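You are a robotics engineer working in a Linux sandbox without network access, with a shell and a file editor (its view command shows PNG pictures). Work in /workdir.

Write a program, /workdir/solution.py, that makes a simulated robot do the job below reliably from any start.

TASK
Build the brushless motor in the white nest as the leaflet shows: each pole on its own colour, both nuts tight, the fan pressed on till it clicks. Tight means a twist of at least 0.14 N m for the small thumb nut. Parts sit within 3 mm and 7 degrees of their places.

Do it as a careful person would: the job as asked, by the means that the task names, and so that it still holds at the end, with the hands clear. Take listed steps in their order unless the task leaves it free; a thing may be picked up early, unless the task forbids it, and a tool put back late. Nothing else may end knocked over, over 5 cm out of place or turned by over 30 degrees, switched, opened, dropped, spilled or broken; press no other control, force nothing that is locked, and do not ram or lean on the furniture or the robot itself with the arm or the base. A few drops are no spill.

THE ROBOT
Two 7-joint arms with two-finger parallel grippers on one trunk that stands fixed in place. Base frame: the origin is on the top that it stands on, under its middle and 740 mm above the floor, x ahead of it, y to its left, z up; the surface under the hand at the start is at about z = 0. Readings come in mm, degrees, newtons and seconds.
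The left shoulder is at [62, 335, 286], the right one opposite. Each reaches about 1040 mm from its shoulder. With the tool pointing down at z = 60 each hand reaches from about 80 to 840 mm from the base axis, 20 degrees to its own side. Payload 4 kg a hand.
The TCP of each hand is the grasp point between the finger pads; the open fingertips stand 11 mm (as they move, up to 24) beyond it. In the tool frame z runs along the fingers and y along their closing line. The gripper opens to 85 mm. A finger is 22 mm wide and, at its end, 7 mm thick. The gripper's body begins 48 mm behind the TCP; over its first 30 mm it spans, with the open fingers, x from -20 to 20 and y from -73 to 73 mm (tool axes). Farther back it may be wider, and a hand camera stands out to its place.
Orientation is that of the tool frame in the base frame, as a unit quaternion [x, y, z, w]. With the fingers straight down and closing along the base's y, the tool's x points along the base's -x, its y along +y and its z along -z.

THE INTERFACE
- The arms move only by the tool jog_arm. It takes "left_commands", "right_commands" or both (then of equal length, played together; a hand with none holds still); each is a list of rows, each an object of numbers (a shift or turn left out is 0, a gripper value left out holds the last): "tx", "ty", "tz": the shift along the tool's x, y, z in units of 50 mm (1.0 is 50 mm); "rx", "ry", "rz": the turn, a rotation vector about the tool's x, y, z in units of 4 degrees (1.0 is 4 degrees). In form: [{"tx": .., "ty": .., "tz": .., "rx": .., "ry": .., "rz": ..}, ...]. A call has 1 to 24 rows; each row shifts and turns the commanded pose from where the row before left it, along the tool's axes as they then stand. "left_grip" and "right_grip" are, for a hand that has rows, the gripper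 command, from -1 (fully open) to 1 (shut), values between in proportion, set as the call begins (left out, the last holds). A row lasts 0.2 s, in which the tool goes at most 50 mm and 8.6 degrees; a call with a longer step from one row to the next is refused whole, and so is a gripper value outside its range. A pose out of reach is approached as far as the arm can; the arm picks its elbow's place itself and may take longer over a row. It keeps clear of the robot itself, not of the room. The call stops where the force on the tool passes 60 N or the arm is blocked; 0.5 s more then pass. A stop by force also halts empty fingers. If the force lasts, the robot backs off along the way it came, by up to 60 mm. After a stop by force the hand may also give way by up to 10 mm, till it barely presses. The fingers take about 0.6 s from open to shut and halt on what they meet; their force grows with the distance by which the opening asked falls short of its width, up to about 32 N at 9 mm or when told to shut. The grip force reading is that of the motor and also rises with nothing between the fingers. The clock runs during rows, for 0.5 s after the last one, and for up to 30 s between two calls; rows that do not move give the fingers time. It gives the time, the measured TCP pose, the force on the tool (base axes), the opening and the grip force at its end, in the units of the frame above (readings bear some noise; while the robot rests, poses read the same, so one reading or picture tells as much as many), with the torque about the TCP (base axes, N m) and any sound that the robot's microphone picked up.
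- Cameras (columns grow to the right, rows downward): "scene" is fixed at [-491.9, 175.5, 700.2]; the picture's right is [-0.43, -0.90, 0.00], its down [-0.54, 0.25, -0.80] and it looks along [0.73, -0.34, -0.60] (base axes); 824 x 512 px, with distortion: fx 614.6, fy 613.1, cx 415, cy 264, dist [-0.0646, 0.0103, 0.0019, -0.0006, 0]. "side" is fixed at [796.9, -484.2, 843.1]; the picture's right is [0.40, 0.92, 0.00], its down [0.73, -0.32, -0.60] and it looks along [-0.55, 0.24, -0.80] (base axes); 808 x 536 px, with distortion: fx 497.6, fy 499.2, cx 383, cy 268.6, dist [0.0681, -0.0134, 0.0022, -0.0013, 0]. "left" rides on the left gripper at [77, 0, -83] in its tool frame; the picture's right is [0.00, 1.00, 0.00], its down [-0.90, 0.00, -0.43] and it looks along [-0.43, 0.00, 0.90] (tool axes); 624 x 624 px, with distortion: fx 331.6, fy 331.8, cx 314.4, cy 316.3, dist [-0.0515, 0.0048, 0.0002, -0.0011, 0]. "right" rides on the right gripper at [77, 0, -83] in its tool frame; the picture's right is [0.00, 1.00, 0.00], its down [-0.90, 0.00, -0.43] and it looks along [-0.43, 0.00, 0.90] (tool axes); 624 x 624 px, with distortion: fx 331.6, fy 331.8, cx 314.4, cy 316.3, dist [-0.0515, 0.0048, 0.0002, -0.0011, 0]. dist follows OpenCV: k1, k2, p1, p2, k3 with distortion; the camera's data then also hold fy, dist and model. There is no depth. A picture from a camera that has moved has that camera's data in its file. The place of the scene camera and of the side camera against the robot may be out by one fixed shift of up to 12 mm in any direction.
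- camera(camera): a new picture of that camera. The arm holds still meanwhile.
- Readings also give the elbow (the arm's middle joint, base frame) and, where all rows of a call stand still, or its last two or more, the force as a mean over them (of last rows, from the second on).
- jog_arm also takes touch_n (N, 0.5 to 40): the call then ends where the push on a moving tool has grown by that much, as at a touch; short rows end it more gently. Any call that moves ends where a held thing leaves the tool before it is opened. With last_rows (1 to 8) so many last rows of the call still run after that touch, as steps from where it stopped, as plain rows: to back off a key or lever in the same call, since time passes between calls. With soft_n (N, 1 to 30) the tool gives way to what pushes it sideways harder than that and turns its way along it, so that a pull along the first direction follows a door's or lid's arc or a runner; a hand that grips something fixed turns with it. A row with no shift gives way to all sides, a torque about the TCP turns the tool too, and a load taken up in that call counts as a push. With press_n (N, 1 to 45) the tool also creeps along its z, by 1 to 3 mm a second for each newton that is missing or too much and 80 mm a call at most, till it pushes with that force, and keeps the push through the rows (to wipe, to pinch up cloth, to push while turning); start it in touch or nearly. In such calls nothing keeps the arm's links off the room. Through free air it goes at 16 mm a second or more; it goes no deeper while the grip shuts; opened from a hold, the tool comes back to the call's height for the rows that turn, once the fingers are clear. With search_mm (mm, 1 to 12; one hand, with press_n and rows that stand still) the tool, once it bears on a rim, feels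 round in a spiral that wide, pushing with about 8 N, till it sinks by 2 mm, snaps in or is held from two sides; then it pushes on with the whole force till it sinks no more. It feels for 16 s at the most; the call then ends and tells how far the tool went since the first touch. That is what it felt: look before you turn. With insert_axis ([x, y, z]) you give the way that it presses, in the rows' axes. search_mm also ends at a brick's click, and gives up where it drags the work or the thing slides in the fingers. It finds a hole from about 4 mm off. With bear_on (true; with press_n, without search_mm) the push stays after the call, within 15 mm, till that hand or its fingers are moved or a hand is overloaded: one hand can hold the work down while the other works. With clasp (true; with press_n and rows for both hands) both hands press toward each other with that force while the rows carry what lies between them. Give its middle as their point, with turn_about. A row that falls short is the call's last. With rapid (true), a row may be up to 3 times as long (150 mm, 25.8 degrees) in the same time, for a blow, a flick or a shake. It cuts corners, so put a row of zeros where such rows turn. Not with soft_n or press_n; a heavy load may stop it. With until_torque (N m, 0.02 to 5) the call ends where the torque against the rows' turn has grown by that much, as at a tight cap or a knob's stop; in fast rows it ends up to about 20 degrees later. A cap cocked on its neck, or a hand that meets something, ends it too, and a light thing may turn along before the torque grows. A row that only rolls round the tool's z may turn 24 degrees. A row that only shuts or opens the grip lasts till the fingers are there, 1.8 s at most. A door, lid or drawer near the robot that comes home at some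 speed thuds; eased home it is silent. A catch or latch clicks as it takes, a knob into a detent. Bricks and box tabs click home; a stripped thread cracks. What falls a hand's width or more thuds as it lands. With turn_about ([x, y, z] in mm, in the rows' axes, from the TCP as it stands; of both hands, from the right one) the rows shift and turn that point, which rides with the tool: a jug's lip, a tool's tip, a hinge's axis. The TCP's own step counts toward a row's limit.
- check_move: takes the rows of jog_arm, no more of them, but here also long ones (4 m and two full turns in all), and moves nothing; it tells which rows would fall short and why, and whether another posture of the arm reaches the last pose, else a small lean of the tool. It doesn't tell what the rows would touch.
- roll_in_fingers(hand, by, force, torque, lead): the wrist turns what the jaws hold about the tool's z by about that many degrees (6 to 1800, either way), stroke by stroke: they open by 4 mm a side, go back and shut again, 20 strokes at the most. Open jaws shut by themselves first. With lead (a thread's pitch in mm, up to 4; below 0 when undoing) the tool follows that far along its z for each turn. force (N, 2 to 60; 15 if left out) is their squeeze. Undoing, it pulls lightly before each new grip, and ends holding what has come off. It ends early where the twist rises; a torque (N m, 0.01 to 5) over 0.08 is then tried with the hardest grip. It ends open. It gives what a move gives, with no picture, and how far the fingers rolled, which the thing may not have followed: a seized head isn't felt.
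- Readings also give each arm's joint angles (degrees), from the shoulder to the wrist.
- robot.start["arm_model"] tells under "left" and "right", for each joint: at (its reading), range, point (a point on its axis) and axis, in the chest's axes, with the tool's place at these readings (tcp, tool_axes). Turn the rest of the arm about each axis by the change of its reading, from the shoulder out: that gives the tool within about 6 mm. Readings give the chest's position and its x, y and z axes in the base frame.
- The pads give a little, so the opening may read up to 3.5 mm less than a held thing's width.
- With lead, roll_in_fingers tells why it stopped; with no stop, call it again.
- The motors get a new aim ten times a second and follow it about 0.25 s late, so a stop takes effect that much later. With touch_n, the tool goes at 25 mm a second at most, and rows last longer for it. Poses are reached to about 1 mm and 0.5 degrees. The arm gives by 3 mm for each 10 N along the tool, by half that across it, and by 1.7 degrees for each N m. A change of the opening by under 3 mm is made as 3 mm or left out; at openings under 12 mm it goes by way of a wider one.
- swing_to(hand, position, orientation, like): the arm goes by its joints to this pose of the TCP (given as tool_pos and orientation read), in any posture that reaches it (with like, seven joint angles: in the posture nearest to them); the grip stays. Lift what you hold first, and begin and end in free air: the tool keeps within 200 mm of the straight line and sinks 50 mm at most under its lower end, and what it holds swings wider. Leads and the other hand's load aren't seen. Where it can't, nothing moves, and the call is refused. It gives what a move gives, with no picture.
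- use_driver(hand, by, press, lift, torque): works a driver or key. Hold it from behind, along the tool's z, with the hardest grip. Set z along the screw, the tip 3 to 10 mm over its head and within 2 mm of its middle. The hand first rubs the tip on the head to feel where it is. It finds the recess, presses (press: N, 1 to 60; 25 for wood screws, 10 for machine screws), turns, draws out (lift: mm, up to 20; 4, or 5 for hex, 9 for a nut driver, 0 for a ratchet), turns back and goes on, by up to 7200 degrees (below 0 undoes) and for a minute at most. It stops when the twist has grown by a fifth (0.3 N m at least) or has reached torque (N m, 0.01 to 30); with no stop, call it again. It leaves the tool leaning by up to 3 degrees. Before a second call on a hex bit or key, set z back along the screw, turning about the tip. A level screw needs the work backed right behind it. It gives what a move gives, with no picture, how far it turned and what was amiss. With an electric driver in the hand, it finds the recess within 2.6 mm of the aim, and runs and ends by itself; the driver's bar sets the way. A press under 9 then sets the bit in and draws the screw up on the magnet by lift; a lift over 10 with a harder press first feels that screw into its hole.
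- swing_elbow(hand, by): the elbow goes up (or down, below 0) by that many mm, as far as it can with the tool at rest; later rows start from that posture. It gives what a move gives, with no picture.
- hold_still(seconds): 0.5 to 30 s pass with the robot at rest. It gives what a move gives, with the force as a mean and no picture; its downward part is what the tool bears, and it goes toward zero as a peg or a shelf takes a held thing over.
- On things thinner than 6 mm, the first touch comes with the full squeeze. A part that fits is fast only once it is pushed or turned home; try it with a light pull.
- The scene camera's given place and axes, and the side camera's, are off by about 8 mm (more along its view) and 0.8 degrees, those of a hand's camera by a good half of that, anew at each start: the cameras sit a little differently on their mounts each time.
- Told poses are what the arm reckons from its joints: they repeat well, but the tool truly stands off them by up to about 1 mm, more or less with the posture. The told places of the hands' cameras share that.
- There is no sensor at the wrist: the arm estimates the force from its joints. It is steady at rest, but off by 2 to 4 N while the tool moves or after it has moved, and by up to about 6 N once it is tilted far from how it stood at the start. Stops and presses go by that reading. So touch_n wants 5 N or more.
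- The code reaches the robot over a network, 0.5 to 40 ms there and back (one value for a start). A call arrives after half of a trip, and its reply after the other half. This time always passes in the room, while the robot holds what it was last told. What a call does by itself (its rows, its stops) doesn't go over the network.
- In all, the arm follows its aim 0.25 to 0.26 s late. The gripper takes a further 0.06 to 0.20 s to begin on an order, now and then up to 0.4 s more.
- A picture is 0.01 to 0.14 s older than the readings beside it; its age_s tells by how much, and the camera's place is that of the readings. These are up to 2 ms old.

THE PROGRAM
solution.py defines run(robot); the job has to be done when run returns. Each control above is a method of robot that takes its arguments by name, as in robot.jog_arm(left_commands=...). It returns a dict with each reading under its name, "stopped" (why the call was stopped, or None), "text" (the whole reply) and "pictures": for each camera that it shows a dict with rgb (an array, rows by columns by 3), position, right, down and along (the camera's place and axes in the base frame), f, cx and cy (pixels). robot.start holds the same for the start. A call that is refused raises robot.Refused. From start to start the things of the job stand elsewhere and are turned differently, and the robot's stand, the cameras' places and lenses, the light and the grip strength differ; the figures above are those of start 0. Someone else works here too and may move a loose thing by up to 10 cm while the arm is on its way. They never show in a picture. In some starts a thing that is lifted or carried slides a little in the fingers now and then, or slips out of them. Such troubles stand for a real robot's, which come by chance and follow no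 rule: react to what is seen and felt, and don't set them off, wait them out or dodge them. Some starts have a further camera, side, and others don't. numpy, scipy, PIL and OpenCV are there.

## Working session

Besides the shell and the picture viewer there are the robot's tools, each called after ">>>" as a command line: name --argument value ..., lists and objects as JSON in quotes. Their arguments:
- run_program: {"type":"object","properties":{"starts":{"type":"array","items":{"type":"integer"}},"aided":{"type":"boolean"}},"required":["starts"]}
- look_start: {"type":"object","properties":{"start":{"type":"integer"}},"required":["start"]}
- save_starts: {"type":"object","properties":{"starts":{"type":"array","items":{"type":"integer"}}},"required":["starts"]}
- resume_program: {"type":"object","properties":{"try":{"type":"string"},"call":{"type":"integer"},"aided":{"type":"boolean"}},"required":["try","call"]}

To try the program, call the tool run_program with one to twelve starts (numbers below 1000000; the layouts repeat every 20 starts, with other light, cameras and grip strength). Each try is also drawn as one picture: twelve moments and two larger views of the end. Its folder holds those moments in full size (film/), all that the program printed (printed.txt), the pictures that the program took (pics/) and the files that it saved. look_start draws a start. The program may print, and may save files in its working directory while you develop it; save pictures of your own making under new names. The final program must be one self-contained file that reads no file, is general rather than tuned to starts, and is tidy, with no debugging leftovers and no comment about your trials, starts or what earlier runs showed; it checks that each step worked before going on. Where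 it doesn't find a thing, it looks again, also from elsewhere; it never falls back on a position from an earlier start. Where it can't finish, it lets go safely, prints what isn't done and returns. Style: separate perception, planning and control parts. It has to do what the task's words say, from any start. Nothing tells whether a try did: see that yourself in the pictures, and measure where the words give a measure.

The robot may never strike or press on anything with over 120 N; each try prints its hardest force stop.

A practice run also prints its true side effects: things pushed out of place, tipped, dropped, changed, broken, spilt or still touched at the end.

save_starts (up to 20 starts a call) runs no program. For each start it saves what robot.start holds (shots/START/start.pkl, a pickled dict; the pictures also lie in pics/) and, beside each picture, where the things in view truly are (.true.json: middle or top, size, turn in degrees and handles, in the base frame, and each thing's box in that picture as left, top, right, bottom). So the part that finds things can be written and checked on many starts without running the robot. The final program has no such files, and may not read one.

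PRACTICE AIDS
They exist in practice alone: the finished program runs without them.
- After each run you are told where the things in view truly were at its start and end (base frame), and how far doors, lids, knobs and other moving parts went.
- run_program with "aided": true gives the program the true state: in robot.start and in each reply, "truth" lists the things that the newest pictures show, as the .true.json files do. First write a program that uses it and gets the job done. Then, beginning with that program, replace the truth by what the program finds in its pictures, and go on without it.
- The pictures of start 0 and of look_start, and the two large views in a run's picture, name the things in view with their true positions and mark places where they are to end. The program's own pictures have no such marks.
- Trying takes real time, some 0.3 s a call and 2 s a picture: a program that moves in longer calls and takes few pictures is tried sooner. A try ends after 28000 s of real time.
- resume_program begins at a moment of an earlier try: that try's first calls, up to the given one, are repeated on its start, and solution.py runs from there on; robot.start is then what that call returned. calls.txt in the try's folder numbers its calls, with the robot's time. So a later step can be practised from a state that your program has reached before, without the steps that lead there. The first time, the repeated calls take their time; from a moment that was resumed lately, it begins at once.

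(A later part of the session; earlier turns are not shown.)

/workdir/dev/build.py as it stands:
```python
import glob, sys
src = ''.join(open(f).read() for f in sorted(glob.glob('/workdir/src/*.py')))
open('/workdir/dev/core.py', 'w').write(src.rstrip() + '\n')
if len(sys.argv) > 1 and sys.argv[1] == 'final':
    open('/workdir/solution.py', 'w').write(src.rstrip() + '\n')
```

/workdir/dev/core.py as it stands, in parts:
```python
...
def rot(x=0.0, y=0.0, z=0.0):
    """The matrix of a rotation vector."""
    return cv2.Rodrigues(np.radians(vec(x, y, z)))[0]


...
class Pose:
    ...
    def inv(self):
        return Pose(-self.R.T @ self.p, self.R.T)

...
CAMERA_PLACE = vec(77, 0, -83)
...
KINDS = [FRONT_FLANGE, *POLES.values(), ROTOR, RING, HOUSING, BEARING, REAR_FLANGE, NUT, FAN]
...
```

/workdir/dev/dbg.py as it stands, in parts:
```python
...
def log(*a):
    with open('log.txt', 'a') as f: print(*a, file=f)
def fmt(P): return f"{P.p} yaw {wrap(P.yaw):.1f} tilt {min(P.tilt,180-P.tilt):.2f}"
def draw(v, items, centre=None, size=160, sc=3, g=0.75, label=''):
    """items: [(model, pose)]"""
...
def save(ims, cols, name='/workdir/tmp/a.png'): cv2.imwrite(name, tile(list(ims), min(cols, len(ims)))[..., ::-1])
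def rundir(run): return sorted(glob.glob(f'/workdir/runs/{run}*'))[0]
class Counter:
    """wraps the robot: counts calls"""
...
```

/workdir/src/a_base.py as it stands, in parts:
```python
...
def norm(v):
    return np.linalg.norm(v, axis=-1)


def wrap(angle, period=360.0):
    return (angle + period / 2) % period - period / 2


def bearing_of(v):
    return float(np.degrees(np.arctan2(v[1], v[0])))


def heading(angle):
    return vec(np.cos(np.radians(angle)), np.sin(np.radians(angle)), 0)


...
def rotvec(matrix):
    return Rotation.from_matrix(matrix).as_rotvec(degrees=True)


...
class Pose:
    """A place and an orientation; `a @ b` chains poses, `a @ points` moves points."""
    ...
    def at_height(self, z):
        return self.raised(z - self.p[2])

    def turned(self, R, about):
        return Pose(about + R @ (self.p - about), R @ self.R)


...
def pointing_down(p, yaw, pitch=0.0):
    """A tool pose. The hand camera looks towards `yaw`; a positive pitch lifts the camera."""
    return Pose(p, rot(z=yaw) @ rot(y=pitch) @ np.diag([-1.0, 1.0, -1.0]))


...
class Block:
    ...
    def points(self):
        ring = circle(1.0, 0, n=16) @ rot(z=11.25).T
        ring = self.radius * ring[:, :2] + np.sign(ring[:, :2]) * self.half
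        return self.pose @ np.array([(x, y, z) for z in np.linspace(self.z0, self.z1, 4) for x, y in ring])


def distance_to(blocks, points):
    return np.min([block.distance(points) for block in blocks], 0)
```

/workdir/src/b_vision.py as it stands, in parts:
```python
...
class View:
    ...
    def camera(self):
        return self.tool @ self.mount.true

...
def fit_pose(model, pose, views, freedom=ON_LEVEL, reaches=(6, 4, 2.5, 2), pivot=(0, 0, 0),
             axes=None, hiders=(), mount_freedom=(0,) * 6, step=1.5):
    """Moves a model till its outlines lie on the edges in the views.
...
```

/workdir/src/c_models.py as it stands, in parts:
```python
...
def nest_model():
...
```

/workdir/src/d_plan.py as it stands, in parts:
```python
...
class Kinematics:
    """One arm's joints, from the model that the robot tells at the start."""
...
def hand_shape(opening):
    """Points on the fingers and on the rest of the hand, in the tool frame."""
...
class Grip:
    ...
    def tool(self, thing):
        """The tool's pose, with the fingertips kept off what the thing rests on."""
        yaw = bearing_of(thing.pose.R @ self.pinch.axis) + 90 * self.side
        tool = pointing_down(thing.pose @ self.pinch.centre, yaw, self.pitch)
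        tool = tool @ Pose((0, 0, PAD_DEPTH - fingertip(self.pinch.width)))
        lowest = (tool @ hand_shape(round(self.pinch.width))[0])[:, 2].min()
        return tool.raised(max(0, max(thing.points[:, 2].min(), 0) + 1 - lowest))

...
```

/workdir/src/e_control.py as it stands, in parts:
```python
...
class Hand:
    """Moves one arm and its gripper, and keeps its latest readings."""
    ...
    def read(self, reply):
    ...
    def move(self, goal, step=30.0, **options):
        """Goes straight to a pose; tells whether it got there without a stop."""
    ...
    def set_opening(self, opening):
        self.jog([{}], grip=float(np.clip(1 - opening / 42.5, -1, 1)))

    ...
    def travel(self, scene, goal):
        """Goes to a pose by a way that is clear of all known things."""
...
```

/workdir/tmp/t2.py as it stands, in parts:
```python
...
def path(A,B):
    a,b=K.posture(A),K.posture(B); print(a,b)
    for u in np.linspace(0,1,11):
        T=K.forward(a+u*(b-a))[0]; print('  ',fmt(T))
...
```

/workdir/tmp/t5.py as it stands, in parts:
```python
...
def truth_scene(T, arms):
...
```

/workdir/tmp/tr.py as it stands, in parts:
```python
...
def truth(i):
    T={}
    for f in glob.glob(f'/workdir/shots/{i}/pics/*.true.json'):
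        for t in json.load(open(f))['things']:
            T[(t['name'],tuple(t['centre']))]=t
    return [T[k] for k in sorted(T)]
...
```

View /workdir/start0/pics/000_scene.png

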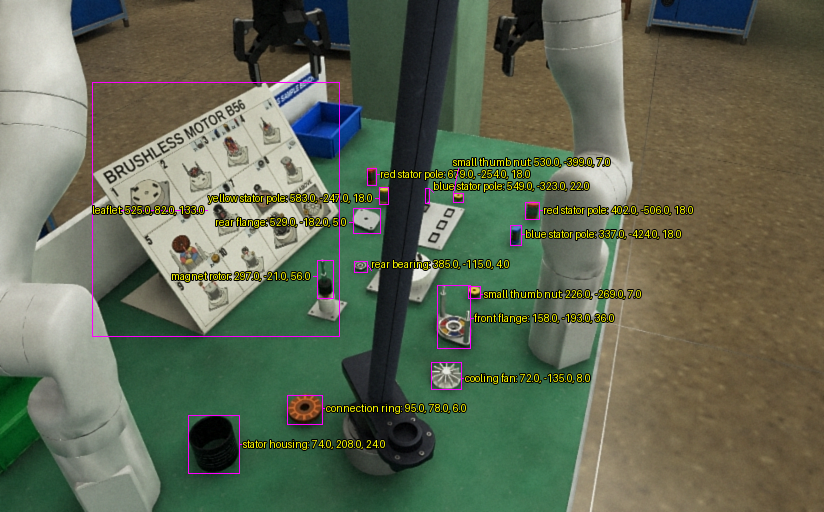

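View /workdir/start0/pics/000_side.png

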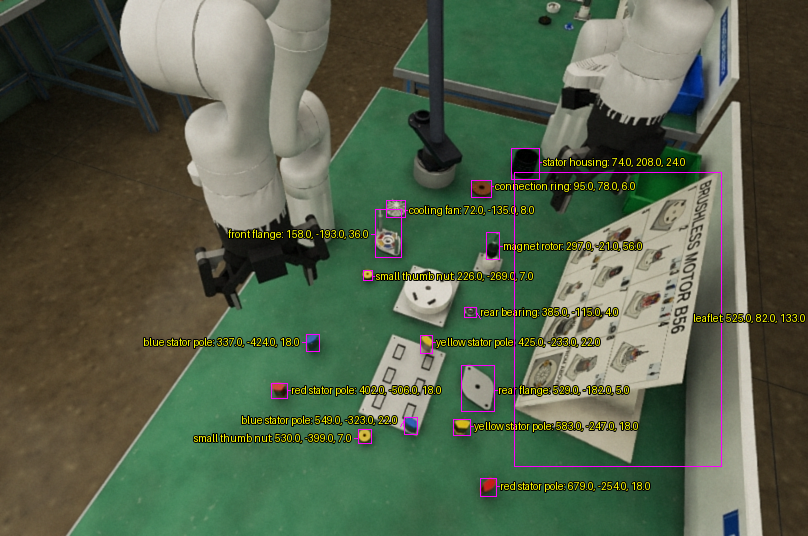

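```bash
cd /workdir; cat dev/exp.py; cat tmp/tr.py; cat solution.py; ls runs; ls tmp | head -80; ls runs/017_start6 runs/017_start6/pics | head -60
```

```text
from dbg import *
class X:
    def __init__(s, robot, state=None):
        s.ims = []; s.shots = []
        if state:
            st = pickle.load(open(rundir(state) + '/state.pkl', 'rb'))
            s.robot = Counter(robot, st['n']); s.H = st['H']; s.S = st['S']
            for h in s.H.values(): h.robot = s.robot
        else:
            s.robot = Counter(robot); s.H = {k: Hand(s.robot, k, robot.start) for k in ('left', 'right')}; s.S = {}
    def sw(s, h, P):
        h.swing(P, h.arm.posture(P))
    def mv(s, h, P, tag='', **k):
        ok = h.move(P, **k)
        if tag or not ok: log(s.robot.n, tag, 'ok' if ok else h.last['stopped'][:60], 'aim', P.p, 'err', h.pose.p - P.p, 'F', h.force, 'w', h.opening, 't', h.last['time_s'], s.sound(h.last))
        return ok
    def go(s, h, P, z=200):
        a = h.aim; sh = h.arm.shoulder
        z = max(z, P.p[2]); t0 = h.last['time_s'] if getattr(h, 'last', None) else 0
        if a.p[2] < z: s.mv(h, a.at_height(z))
        a = h.aim
        az0, az1 = bearing_of(a.p - sh), bearing_of(P.p - sh)
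        r0, r1 = norm((a.p - sh)[:2]), norm((P.p - sh)[:2])
        w0, w1 = wrap(a.yaw - az0 - 180), wrap(P.yaw - az1 - 180)
        daz = wrap(az1 - az0)
        n = int(max(1, np.ceil(max(abs(daz + w1 - w0) / 8, np.hypot(r1 - r0, np.radians(daz) * max(r0, r1)) / 40))))
        rows = []; last = a
        for k in range(1, n + 1):
            u = k / n; az = az0 + u * daz
            Q = pointing_down(sh * (1, 1, 0) + (r0 + u * (r1 - r0)) * heading(az) + (0, 0, a.p[2] + u * (z - a.p[2])), az + 180 + w0 + u * (w1 - w0))
            d = last.inv @ Q; last = Q
            rows.append(dict(zip(("tx", "ty", "tz", "rx", "ry", "rz"), np.r_[d.p / 50, rotvec(d.R) / 4].tolist())))
        for k in range(0, n, 24):
            h.last = h.jog(rows[k:k + 24])
            if h.last['stopped']: log('go stopped', h.last['stopped']); break
        h.aim = last
        s.mv(h, P)
        log('  go', n, 'rows', round(h.last['time_s'] - t0, 1), 's; q', h.joints, 'err', h.pose.p - P.p)
    def sound(s, r): return {k: v for k, v in r.items() if 'sound' in k or 'hear' in k} or ''
    def look(s, h):
        v = h.look(); s.shots.append(v); return v
    def park(s, h): s.sw(h, pointing_down([200, 600 * h.arm.sign, 300], -120 * h.arm.sign))
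    def end(s, cols=4):
        if s.ims: save(s.ims, cols, 'dbg.png'); save(s.ims, cols)
        log('calls', s.robot.n)
        for h in s.H.values(): h.robot = None; h.last = None
        pickle.dump(dict(H=s.H, S=s.S, n=s.robot.n, shots=s.shots), open('state.pkl', 'wb'))
def load(run): return pickle.load(open(rundir(run) + '/state.pkl', 'rb'))
def low_edge(points, eye): return (points[:, 2] < 6.1) & (np.sum((points * (1,1,0)) * (eye - points), 1) > 0)
def pmodel(c): return [Outline(POLE_CAP, HUES[c]), Outline(POLE_COLLAR, HUES[c], low_edge)]
def calibrate(x, s, c):
    h = x.H[s]; x.sw(h, pointing_down(c + [0, 0, 250], 180)); V = []
    for d, z, yaw in ((0, 130, 110), (0, 90, 180), (50, 150, 180), (-50, 150, 180), (0, 130, 250)):
        x.sw(h, pointing_down(c + [0, d, z], yaw)); V.append(x.look(h))
    f = fit_pose(nest_model(), upright(c, 90), V, reaches=(20, 14, 10, 7, 5, 3, 2, 2), mount_freedom=(9, 9, 9, .5, .5, .5))
    log(s, fmt(f.pose), f.score, h.mount.true.p - h.mount.told.p, rotvec(h.mount.true.R @ h.mount.told.R.T))
    x.S.setdefault('nests', {})[s] = f.pose
def settle(x, h, P, tol=0.25):
    for k in range(4):
        e = P.p - h.pose.p
        if norm(e[:2]) < tol: break
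        x.mv(h, Pose(P.p + (0.5 * e * (1, 1, 0) if k else 0), P.R))
def pick_pole(x, h, colour, p0, depth, flip):
    yaw = p0.yaw + (90 if flip else -90)
    x.go(h, pointing_down(p0.p + [0, 0, 85] + 40 * heading(yaw), yaw))
    v = x.look(h); f = fit_pose(pole_model(colour), p0, [v]); log('pole', fmt(f.pose), f.score)
    G = pointing_down(f.pose.p + [0, 0, 36 - depth + fingertip(12)], f.pose.yaw + (90 if flip else -90))
    h.set_opening(30); x.mv(h, G.raised(depth + 8)); x.mv(h, G); settle(x, h, G)
    h.set_opening(0); log('grip', h.opening, h.pose.p - G.p, h.force); h.gripped = h.pose
    held = h.gripped.inv @ f.pose
    return Pose(held.p * (1, 0, 1), (G.inv @ f.pose).R)
def in_hand(x, h, colour, held, show=True):
    v = x.look(h)
    f = fit_pose(pmodel(colour), v.tool @ held, [v], freedom=(.1, .3, 5, 3, .3, 1), reaches=(10,8,6,4,3,2,2), pivot=(0, 0, 33), axes=v.tool.R)
    held = v.tool.inv @ f.pose
    log('  cap', held @ [0, 0, 36], 'foot', held.p, 'w', h.opening, round(f.score, 2))
    if show: x.ims.append(draw(v, [(pmodel(colour), f.pose)], centre=v.tool @ [0, 0, 45], size=160, sc=3))
    return held
def insert_pole(x, h, colour, held, angle, depth, out=1.5):
    nest = x.S['nests'][h.side]
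    a = nest.yaw + angle
    slot = upright(nest.p + POLE_RADIUS * heading(a) + [0, 0, NEST_TOP + 8], a)
    T = slot @ held.inv
    x.go(h, T.raised(42).shifted(out * heading(a))); hh = in_hand(x, h, colour, held)
    P = T.raised(42).shifted(out * heading(a)); x.mv(h, P); settle(x, h, P)
    x.mv(h, T.raised(depth + 8).shifted(out * heading(a)), 'between', step=3, touch_n=6); in_hand(x, h, colour, held)
    x.mv(h, T.raised(depth + 6)); settle(x, h, T.raised(depth + 6))
    h.move(T.raised(-3), step=1.5, touch_n=6); log('rel', slot.R.T @ (h.pose.p - T.p), 'F', h.force, x.robot.tr(colour)); in_hand(x, h, colour, held)
    h.set_opening(17); log('open', h.opening, x.sound(h.last)); x.mv(h, h.aim.raised(60)); v = x.look(h); log('want', slot.p + [0, 0, 18], wrap(a), x.robot.tr(colour))
    x.ims.append(draw(v, [], centre=nest.p + [0, 0, 70], size=160, sc=3))
def fly(x, h, P, z=210):
    """up, swing, down"""
    if h.pose.p[2] < z - 5: x.mv(h, h.aim.at_height(z))
    h.last = h.swing(P.at_height(max(z, P.p[2])), h.arm.posture(P.at_height(max(z, P.p[2]))))
    if h.last['stopped']: raise SystemExit('stopped ' + h.last['stopped'])
    if P.p[2] < z and not x.mv(h, P): raise SystemExit('stopped')
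X.go = fly
def best_yaw(h, pairs):
    """pairs: list of [(p,yaw),(p,yaw)] -> index with least q7 travel away from limits"""
    def cost(pr):
        q = [wrap(180 + bearing_of(p - h.arm.shoulder) - y) for p, y in pr]
        return abs(q[0] - q[1]) + 1000 * (max(map(abs, q)) > 165)
    return int(np.argmin([cost(p) for p in pairs]))
import json,glob
def truth(i):
    T={}
    for f in glob.glob(f'/workdir/shots/{i}/pics/*.true.json'):
        for t in json.load(open(f))['things']:
            T[(t['name'],tuple(t['centre']))]=t
    return [T[k] for k in sorted(T)]
if __name__=='__main__':
  for i in range(20):
    print('---',i)
    s=''
    for t in truth(i):
        ex={k:v for k,v in t.items() if k not in('name','centre','size','yaw','tilt','foot_top_z','box')}
        s+=f"{t['name'].replace(' stator','').replace('small thumb ','')} {[int(c) for c in t['centre']]} y{int(t['yaw'])}"+(f" TILT{t['tilt']} {t['size']} {t['foot_top_z']}" if t['tilt'] else '')+(str(ex) if ex else '')+'; '
    print(s)
import sys
sys.path.insert(0, '/workdir/dev'); sys.path.insert(0, '/workdir/tmp')
from exp import *
from tr import truth
def run(robot):
    x = X(robot); H = x.H; sw, mv = x.sw, x.mv; TR = truth(6)
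    x.park(H['left']); calibrate(x, 'right', vec(300, 50, 0)); x.mv(H['right'], H['right'].aim.at_height(250)); x.park(H['right']); h = H['left']
    sw(h, pointing_down([200, 100, 300], 200))
    for p in ([60, 0, 300], [20, 0, 300], [-20, 0, 300]):
        d = h.aim.inv @ vec(*p); r = x.robot.check_move(left_commands=[dict(tx=d[0] / 50, ty=d[1] / 50, tz=d[2] / 50)]); log(p, r['text'][:300])
    calibrate(x, 'left', vec(300, 50, 0)); nest = x.S['nests']['left']
    t = [t for t in TR if 'front' in t['name']][0]; p0 = upright([*t['centre'][:2], 0], t['yaw'])
    k = best_yaw(h, [[(p0.p, p0.yaw + a), (nest.p, nest.yaw + b)] for a in (0, 180) for b in (0, 180)]); a, b = 180 * (k // 2), 180 * (k % 2)
    x.go(h, pointing_down(p0.p + [0, 0, 130] + 77 * heading(p0.yaw + a), p0.yaw + a)); v = x.look(h)
    f = fit_pose(front_flange_model(), p0, [v]); log('flange', fmt(f.pose), f.score)
    G = pointing_down(f.pose.p + [0, 0, fingertip(56) + 1.2], f.pose.yaw + a)
    mv(h, G.at_height(130)); h.set_opening(70); mv(h, G); mv(h, G)
    h.set_opening(0); log('grip', h.opening, h.pose.p - G.p, h.force)
    T = pointing_down(nest.p + [0, 0, NEST_TOP + G.p[2]], nest.yaw + b)
    x.go(h, T.raised(12)); settle(x, h, T.raised(12))
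    mv(h, T.raised(-4), 'seat', step=1.5, touch_n=8); log(h.pose.p - T.p)
    h.set_opening(70); mv(h, T.raised(120))
    poles = [(t['name'].split()[0], upright([*t['centre'][:2], t['foot_top_z'][0]], t['yaw'])) for t in TR if 'pole' in t['name']]
    poles.sort(key=lambda c: norm(c[1].p - h.arm.shoulder))
    for colour, angle in (('yellow', 90), ('red', 210), ('blue', 330), ('red', 30), ('blue', 150), ('yellow', 270)):
        k = [c for c, _ in poles].index(colour); p0 = poles.pop(k)[1]
        side = 'left' if norm((p0.p - H['left'].arm.shoulder)[:2]) < 660 else 'right'
        if side != h.side:
            mv(h, h.aim.at_height(250)); x.park(h); h = H[side]
        flip = bool(best_yaw(h, [[(p0.p, p0.yaw + d), (nest.p, nest.yaw + angle + d)] for d in (-90, 90)]))
        log('---', colour, angle, flip, side)
        held = pick_pole(x, h, colour, p0, 10, flip)
        insert_pole(x, h, colour, held, angle, 10)
        x.end(); 
        for g in H.values(): g.robot = x.robot
002_start3
003_start14
004_start14
005_start14
006_start14
007_start14
008_start14
009_start14
010_start14
011_start14
012_start14
013_start14
014_start34
015_start34
016_start34
017_start26
017_start6
__pycache__
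a.png
b.png
corr14.pkl
m0.png
m12.png
m18.png
m6.png
mont.py
mont2.py
t1.py
t2.py
t3.py
t4.py
t5.py
tr.py
runs/017_start6:
calls.txt
dbg.png
film
film.png
log.txt
pics
printed.txt
solution.py
state.pkl

runs/017_start6/pics:
000_left.json
000_left.png
000_right.json
000_right.png
000_scene.json
000_scene.png
000_side.json
000_side.png
006_right.json
006_right.png
009_right.json
009_right.png
011_right.json
011_right.png
013_right.json
013_right.png
016_right.json
016_right.png
028_left.json
028_left.png
030_left.json
030_left.png
033_left.json
033_left.png
035_left.json
035_left.png
038_left.json
038_left.png
043_left.json
043_left.png
063_left.json
063_left.png
077_left.json
077_left.png
080_left.json
080_left.png
088_left.json
088_left.png
092_left.json
092_left.png
097_left.json
097_left.png
110_left.json
110_left.png
118_left.json
118_left.png
122_left.json
122_left.png
```

```bash
cd /workdir; cat > dev/exp.py <<'EOF'
from dbg import *
import sys, re, json
sys.path.insert(0, '/workdir/tmp')
from tr import truth
from t5 import kind_of, truth_scene
def start_no(): return int(re.search(r'start(\d+)', os.getcwd()).group(1))
class X:
    def __init__(s, robot, state=None):
        s.ims = []; s.shots = []
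        if state:
            st = load(state)
            s.robot = Counter(robot, st['n']); s.H = st['H']; s.S = st['S']; s.scene = s.S['scene']
            for h in s.H.values(): h.robot = s.robot
            for t in s.scene.loose + s.scene.built + [h.load for h in s.H.values() if h.load]: t.kind = [k for k in KINDS if k.name == t.kind][0]
        else:
            s.robot = Counter(robot); s.H = {k: Hand(s.robot, k) for k in ('left', 'right')}; s.S = {}
            s.scene = s.S['scene'] = truth_scene(truth(start_no() % 20), [h.arm for h in s.H.values()])
    def mv(s, h, P, tag='', **k):
        ok = h.move(P, **k)
        if tag or not ok: s.say(h, tag, P)
        return ok
    def say(s, h, tag, P=None):
        r = h.reply
        log(s.robot.n, tag, (r['stopped'] or 'ok')[:90], 'at', h.pose.p, '' if P is None else f'err {h.pose.p - P.p}', 'F', h.force, 'w', h.opening, 't', r['time_s'], {k: v for k, v in r.items() if 'sound' in k or 'hear' in k} or '')
    def go(s, h, P): h.travel(s.scene, P)
    def look(s, h, tag=''):
        v = h.look(); v.tag = tag; v.n = s.robot.n; s.shots.append(v); return v
    def post(s, h, r, az, z=340, pitch=10):
        az *= h.arm.sign
        return pointing_down(h.arm.shoulder + r * heading(az), az + 180, pitch).at_height(z)
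    def park(s, h): s.go(h, s.post(h, 280, 100, pitch=0))
    def end(s, cols=4):
        if s.ims: save(s.ims, cols, 'dbg.png'); save(s.ims, cols)
        log('calls', s.robot.n)
        things = s.scene.loose + s.scene.built + [h.load for h in s.H.values() if h.load]
        kinds = [t.kind for t in things]
        for t in things: t.kind = t.kind.name
        for h in s.H.values(): h.robot = None; h.reply = {k: v for k, v in h.reply.items() if k != 'pictures'}
        for v in s.shots: v._clear = None
        pickle.dump(dict(H=s.H, S=s.S, n=s.robot.n, shots=s.shots), open('state.pkl', 'wb'))
        for t, k in zip(things, kinds): t.kind = k
        for h in s.H.values(): h.robot = s.robot
def load(run): return pickle.load(open(rundir(run) + '/state.pkl', 'rb'))
POSTS = ((260, 40), (430, 0), (420, -40), (200, -15), (190, -80))
def survey(x, h):
    for r, az in POSTS:
        x.go(h, x.post(h, r, az)); x.look(h, 'survey')
def calibrate(x, h):
    c = x.scene.nest.p; V = []; yaw = bearing_of(c - h.arm.shoulder) + 180
    for d, z, turn in ((0, 230, 0), (0, 130, -75), (45, 130, 0), (0, 90, 0), (-45, 130, 0), (0, 130, 75)):
        P = pointing_down(c + [0, 0, z] + d * heading(yaw + 90), yaw + turn)
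        try: x.go(h, P)
        except Trouble as e: log('skip', d, z, turn, e); continue
        V.append(x.look(h, 'calib'))
    f = fit_pose(nest_model(), x.scene.nest, V, reaches=(20, 14, 10, 7, 5, 3, 2, 2), mount_freedom=(9, 9, 9, .5, .5, .5))
    log(h.side, fmt(f.pose), f.score, h.mount.true.p - h.mount.told.p, rotvec(h.mount.true.R @ h.mount.told.R.T), 't', h.reply['time_s'])
    x.S.setdefault('nests', {})[h.side] = f.pose
def begin(x):
    L, R = x.H['left'], x.H['right']
    for h in (L, R): h.set_opening(0)
    x.park(L)
    survey(x, R); calibrate(x, R); x.park(R); survey(x, L); calibrate(x, L)
EOF
cat > solution.py <<'EOF'
import sys
sys.path.insert(0, '/workdir/dev')
from exp import *
def run(robot):
    x = X(robot)
    begin(x); x.end()
    h = x.H['left']; h.set_opening(85)
    lf = x.scene.leaflet
    for y in (-110, 110):
        for s in (90, 220):
            p = lf @ (Pose(R=rot(y=-60)) @ [s, y, 0])
            P = pointing_down(p - 150 * heading(lf.yaw) + [0, 0, 70], lf.yaw + 180, 62) @ Pose((-77, 0, 60))
            P = pointing_down(p - 150 * heading(lf.yaw) + [0, 0, 100], lf.yaw, -25) @ Pose((-77, 0, 60))
            for k in (0, 30, 60, -30, -60):
                try: x.go(h, P.turned(rot(*(P.R[:, 2] * k)), P @ CAMERA_PLACE)); x.look(h, 'leaflet'); break
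                except (Trouble, robot.Refused) as e: log('leaflet', y, s, k, e)
    x.end()
    for th in x.scene.loose:
        if 'pole' in th.kind.name: continue
        g = min(x.H.values(), key=lambda g: abs(norm((th.pose.p - g.arm.shoulder)[:2]) - 400) - (150 if g is h else 0))
        if g is not h: x.park(h); h = g; h.set_opening(85)
        yaw = bearing_of(th.pose.p - h.arm.shoulder) + 180; top = th.points[:, 2].max()
        for P in (pointing_down(th.pose.p * (1, 1, 0) + 77 * heading(yaw) + [0, 0, top + 22], yaw), pointing_down(th.pose.p * (1, 1, 0) + [0, 0, top + 22], yaw), pointing_down(th.pose.p * (1, 1, 0) + [0, 0, top + 32] - 25 * heading(yaw), yaw, -20)):
            try: x.go(h, P); x.look(h, th.kind.name)
            except (Trouble, robot.Refused) as e: log(th.kind.name, e)
        x.end()
EOF
python3 dev/build.py; python3 -c "
import sys; sys.path.insert(0,'tmp'); sys.path.insert(0,'dev')
from exp import *
for i in range(20):
    s=pickle.load(open(f'shots/{i}/start.pkl','rb')); arms=[Kinematics(s,k) for k in('left','right')]
    sc=truth_scene(truth(i),arms); N=sc.nest@Pose(R=rot(z=-90)); P=np.array([N.inv@t.pose.p for t in sc.loose])
    print(i,len(sc.loose),sc.nest.p[:2].round(),round(wrap(N.yaw)),(N.inv@sc.leaflet).p[:2].round(),round(wrap((N.inv@sc.leaflet).yaw)),P.min(0)[:2].round(),P.max(0)[:2].round(),np.round(s['left_tool_pos']),np.round(s['right_tool_pos']), list(s['pictures']).count('side'))
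"
```

```text
0 15 [ 318. -177.] 45 [234.  47.] -6 [-174. -310.] [200. 445.] [459. -35. 360.] [ 416. -470.  328.] 1
1 15 [300. -50.] 0 [237.  43.] -9 [-195. -412.] [163. 299.] [541.  51. 351.] [ 436. -451.  346.] 1
2 15 [300.   0.] 0 [200. -38.] 2 [-159. -382.] [177. 319.] [478. 258. 279.] [ 439. -137.  282.] 1
3 15 [300.  50.] 0 [247. -53.] -2 [-150. -392.] [192. 410.] [362. 103. 349.] [ 377. -264.  326.] 1
4 15 [300.  50.] 0 [242. -32.] -7 [-172. -361.] [185. 400.] [491. 484. 335.] [376.   8. 323.] 1
5 15 [250. 150.] 0 [226. -41.] 8 [-206. -390.] [152. 350.] [410. 446. 276.] [376. -19. 342.] 1
6 15 [300.  50.] 0 [253.  -4.] 8 [-133. -364.] [205. 352.] [433. 156. 288.] [ 437. -144.  256.] 1
7 15 [300.  50.] 0 [212. -62.] 2 [-178. -429.] [168. 287.] [409. 211. 356.] [ 434. -154.  285.] 1
8 15 [300.  50.] 0 [246. -59.] -1 [-184. -319.] [186. 350.] [468. 418. 260.] [376.  -5. 267.] 1
9 15 [300. -50.] 0 [215. 137.] -6 [-137. -312.] [258. 399.] [442. 128. 296.] [ 402. -223.  359.] 1
10 15 [300.   0.] 0 [232.  90.] -6 [-175. -396.] [226. 336.] [540.  58. 295.] [ 502. -400.  289.] 1
11 15 [300.  50.] 0 [229. -99.] 0 [-195. -338.] [164. 290.] [436. 324. 278.] [376. -22. 257.] 1
12 15 [300. -50.] 0 [223. 119.] -6 [-233. -379.] [162. 404.] [429. 165. 292.] [ 417. -194.  341.] 1
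13 15 [200.  50.] 0 [227. -39.] -7 [-225. -345.] [154. 242.] [442. 128. 303.] [ 470. -273.  335.] 1
14 15 [300.  50.] 0 [244.   1.] 13 [-112. -388.] [139. 406.] [465. 280. 276.] [366. -89. 344.] 1
15 15 [250.   0.] 0 [235.  55.] -14 [-154. -348.] [218. 421.] [536.  84. 330.] [ 522. -448.  315.] 1
16 15 [176.  36.] -45 [247.  59.] -2 [-186. -414.] [190. 374.] [446. 441. 279.] [376.  14. 297.] 1
17 15 [250. 100.] 0 [230.  58.] -6 [-156. -400.] [172. 401.] [412. 203. 322.] [ 427. -174.  308.] 1
18 15 [300. -50.] 0 [218. -72.] -4 [-176. -335.] [268. 288.] [442. 128. 252.] [ 426. -172.  305.] 1
19 15 [300.  50.] 0 [228.  50.] -6 [-164. -392.] [175. 357.] [493. 228. 279.] [ 443. -124.  264.] 1
```

```bash
cd /workdir; python3 - <<'EOF'
import re
s=open('dev/exp.py').read()
s=s.replace("    for h in (L, R): h.set_opening(0)\n","    for h in (L, R): h.move(h.aim.at_height(max(340, h.aim.p[2]))); h.set_opening(0)\n")
open('dev/exp.py','w').write(s)
EOF
```

```text
(no output)
```

>>> run_program --starts '[6]' --aided true

```text
start 6: the program ran to its end; ended at 217 s after 122 calls; force stops 0; side effects: none; picture: runs/018_start6/film.png
truly, at the start (base frame, mm): front flange middle [295.0, 221.0, 36.0], turned -85.0 degrees; red stator pole middle [398.0, -255.0, 18.0], turned -56.0 degrees; yellow stator pole middle [400.0, -12.0, 18.0], turned 109.0 degrees; blue stator pole middle [270.0, -23.0, 18.0], turned -172.0 degrees; red stator pole middle [309.0, -72.0, 22.0], turned -118.0 degrees; yellow stator pole middle [505.0, -277.0, 18.0], turned 121.0 degrees; blue stator pole middle [175.0, -141.0, 18.0], turned 180.0 degrees; magnet rotor middle [395.0, 175.0, 56.0], turned -90.0 degrees; connection ring middle [167.0, 91.0, 6.0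], turned -87.0 degrees; stator housing middle [415.0, 267.0, 24.0], turned 111.0 degrees; rear bearing middle [233.0, -133.0, 4.0], turned -115.0 degrees; rear flange middle [188.0, -51.0, 5.0], turned 59.0 degrees; small thumb nut middle [429.0, -314.0, 7.0], turned 25.0 degrees; small thumb nut middle [289.0, -275.0, 7.0], turned 132.0 degrees; cooling fan middle [383.0, 402.0, 8.0], turned 87.0 degrees; leaflet middle [648.0, 59.0, 133.0], turned -82.0 degrees
truly, at the end (base frame, mm): front flange middle [295.0, 221.0, 36.0], turned -85.0 degrees; red stator pole middle [398.0, -255.0, 18.0], turned -56.0 degrees; yellow stator pole middle [400.0, -12.0, 18.0], turned 109.0 degrees; blue stator pole middle [270.0, -23.0, 18.0], turned -172.0 degrees; red stator pole middle [309.0, -72.0, 22.0], turned -118.0 degrees; yellow stator pole middle [505.0, -277.0, 18.0], turned 121.0 degrees; blue stator pole middle [167.0, -137.0, 6.0], turned -176.0 degrees; magnet rotor middle [395.0, 175.0, 56.0], turned -90.0 degrees; connection ring middle [167.0, 91.0, 6.0], turned -87.0 degrees; stator housing middle [415.0, 267.0, 24.0], turned 111.0 degrees; rear bearing middle [233.0, -133.0, 4.0], turned -115.0 degrees; rear flange middle [188.0, -51.0, 5.0], turned 59.0 degrees; small thumb nut middle [429.0, -314.0, 7.0], turned 25.0 degrees; small thumb nut middle [289.0, -275.0, 7.0], turned 132.0 degrees; cooling fan middle [383.0, 402.0, 8.0], turned 87.0 degrees; leaflet middle [648.0, 59.0, 133.0], turned -82.0 degrees
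```

```bash
cd /workdir; cat runs/018_start6/log.txt; cut -c1-170 runs/018_start6/calls.txt | sed -n 1,30p; ls runs/018_start6/film
```

```text
right [299.87  50.38   0.  ] yaw 90.2 tilt 0.00 1.0 [-2.51 -2.47  4.85] [-0.27  0.63 -0.09] t 53.0
left [301.11  49.84   0.  ] yaw 90.0 tilt 0.00 1.0 [ 0.25 -3.15 -0.68] [-0.41 -0.4  -0.35] t 95.9
calls 50
calls 59
connection ring no clear way was found
calls 64
fan no clear way was found
calls 70
front flange no clear way was found
calls 75
calls 81
calls 90
calls 99
thumb nut no clear way was found
calls 104
calls 114
calls 122
1 1.0 s jog_arm
2 2.3 s jog_arm
3 3.5 s jog_arm
4 4.8 s jog_arm
5 13.1 s swing_to
6 21.2 s swing_to
7 21.2 s camera
8 24.0 s swing_to
9 24.0 s camera
10 26.6 s swing_to
11 26.6 s camera
12 28.9 s swing_to
13 28.9 s camera
14 32.6 s swing_to
15 32.6 s camera
16 35.6 s swing_to
17 35.6 s camera
18 40.4 s swing_to
19 40.4 s camera
20 45.5 s swing_to
21 45.5 s camera
22 46.8 s swing_to
23 46.8 s camera
24 48.0 s swing_to
25 48.0 s camera
26 53.0 s swing_to
27 53.1 s camera
28 61.0 s swing_to
29 64.4 s swing_to
30 64.4 s camera
00_0s.png
01_21s.png
02_40s.png
03_53s.png
04_67s.png
05_88s.png
06_108s.png
07_133s.png
08_149s.png
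09_167s.png
10_197s.png
11_217s.png
```

View /workdir/runs/018_start6/film.png

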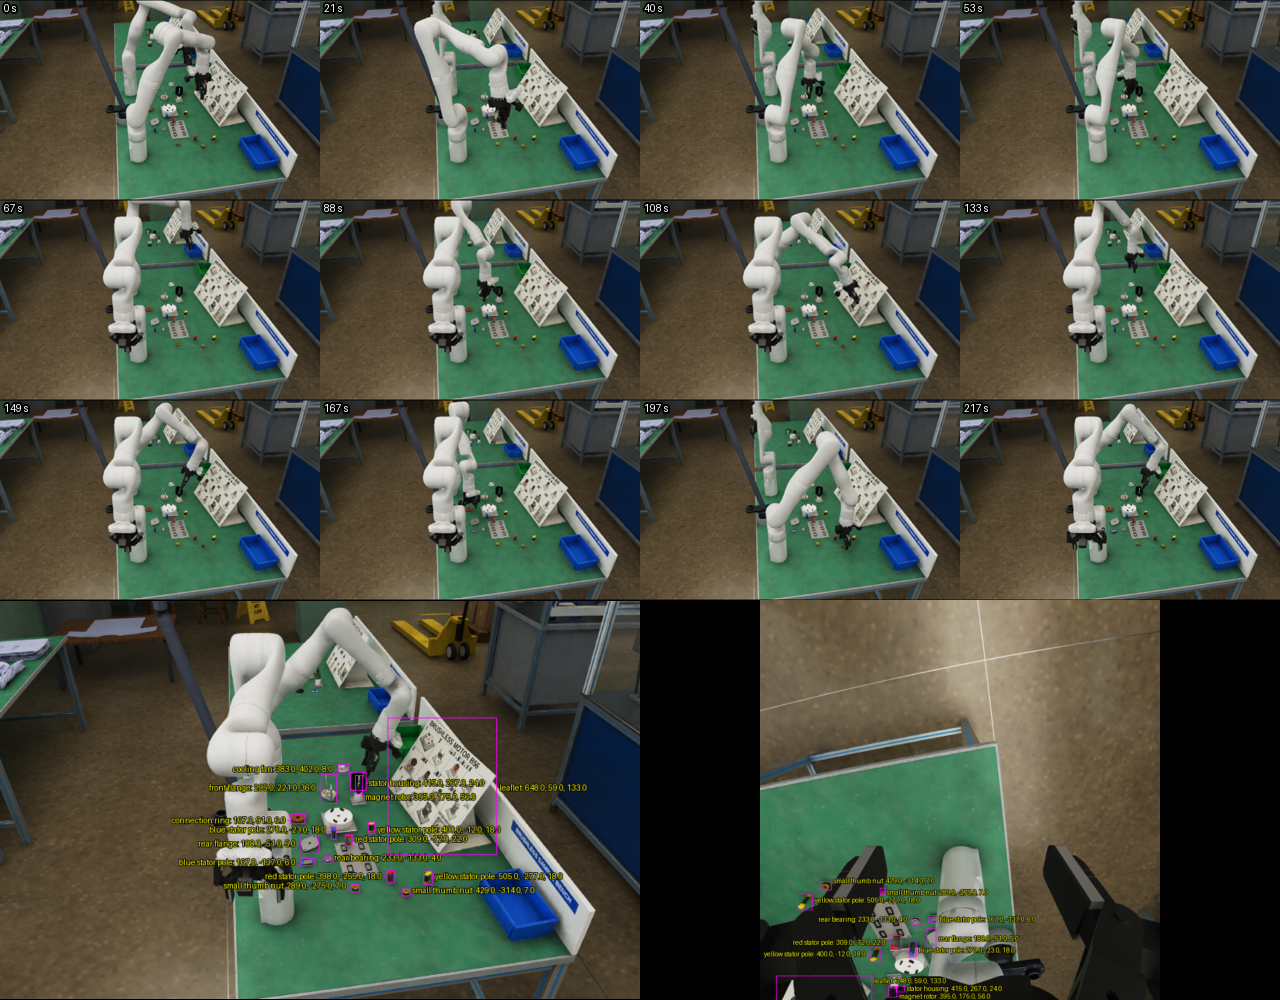

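```bash
cd /workdir; ls runs/018_start6/pics | tail -4; cat > tmp/t6.py <<'EOF'
import sys; sys.path.insert(0,'/workdir/dev')
from exp import *
st=load('018'); sc=st['S']['scene']
for t in sc.loose: t.kind=[k for k in KINDS if k.name==t.kind][0]
pole=[t for t in sc.loose if norm(t.pose.p[:2]-(175,-141))<3][0]
for v in st['shots']:
    d=distance_to(pole.blocks, v.tool@np.concatenate(hand_shape(round(v.opening)))).min()
    if d<40: print(v.n,v.tag,round(d,1))
L=[v for v in st['shots'] if v.tag=='leaflet']
save([np.ascontiguousarray(v.rgb[::-1,::-1] if v.camera.R[2,1]>0 else v.rgb) for v in L],2)
print([v.tag for v in st['shots']])
EOF
python3 tmp/t6.py
```

```text
145_left.json
145_left.png
147_left.json
147_left.png
87 bearing -0.6
90 bearing 15.3
99 rear flange 31.6
['survey', 'survey', 'survey', 'survey', 'survey', 'calib', 'calib', 'calib', 'calib', 'calib', 'calib', 'survey', 'survey', 'survey', 'survey', 'survey', 'calib', 'calib', 'calib', 'calib', 'calib', 'calib', 'leaflet', 'leaflet', 'leaflet', 'leaflet', 'connection ring', 'connection ring', 'fan', 'fan', 'front flange', 'front flange', 'rotor', 'rotor', 'rotor', 'bearing', 'bearing', 'bearing', 'rear flange', 'rear flange', 'rear flange', 'thumb nut', 'thumb nut', 'thumb nut', 'thumb nut', 'thumb nut', 'housing', 'housing', 'housing']
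```

View /workdir/tmp/a.png

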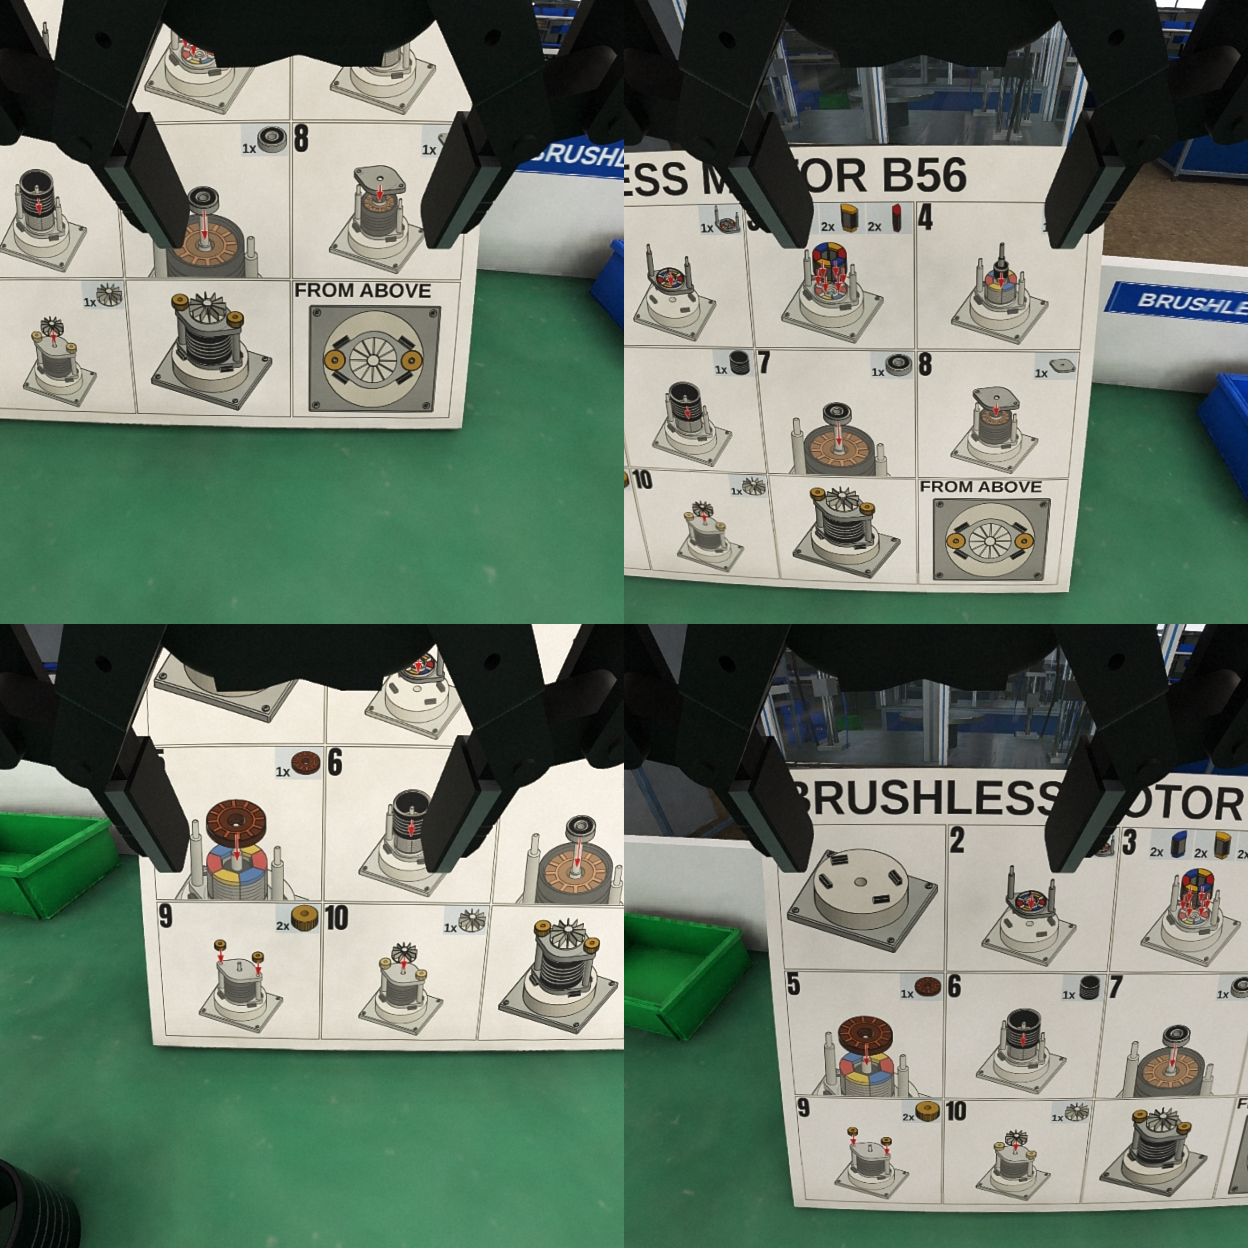

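```bash
cd /workdir; cat > tmp/t6.py <<'EOF'
import sys; sys.path.insert(0,'/workdir/dev')
from exp import *
st=load('018'); sc=st['S']['scene']
for t in sc.loose: t.kind=[k for k in KINDS if k.name==t.kind][0]
ims=[]
for v in st['shots']:
    if v.tag in [k.name for k in KINDS]:
        th=min([t for t in sc.loose if t.kind.name==v.tag],key=lambda t:norm(t.pose.p-v.tool.p))
        d=norm(th.middle-v.camera.p); size=int(np.clip(331*1.35*norm(np.ptp(th.points,axis=0))/d*0.85,60,330))
        ims.append(draw(v,[],centre=th.middle,size=size,sc=310/size,label=f'{v.n} {v.tag}')[:309,:309])
save([ims[i] for i in (0,1,2,3,4,5,6,7,8,9,10,11,12,13,14,15,17,20,21,22)],5)
EOF
python3 tmp/t6.py
```

```text
(no output)
```

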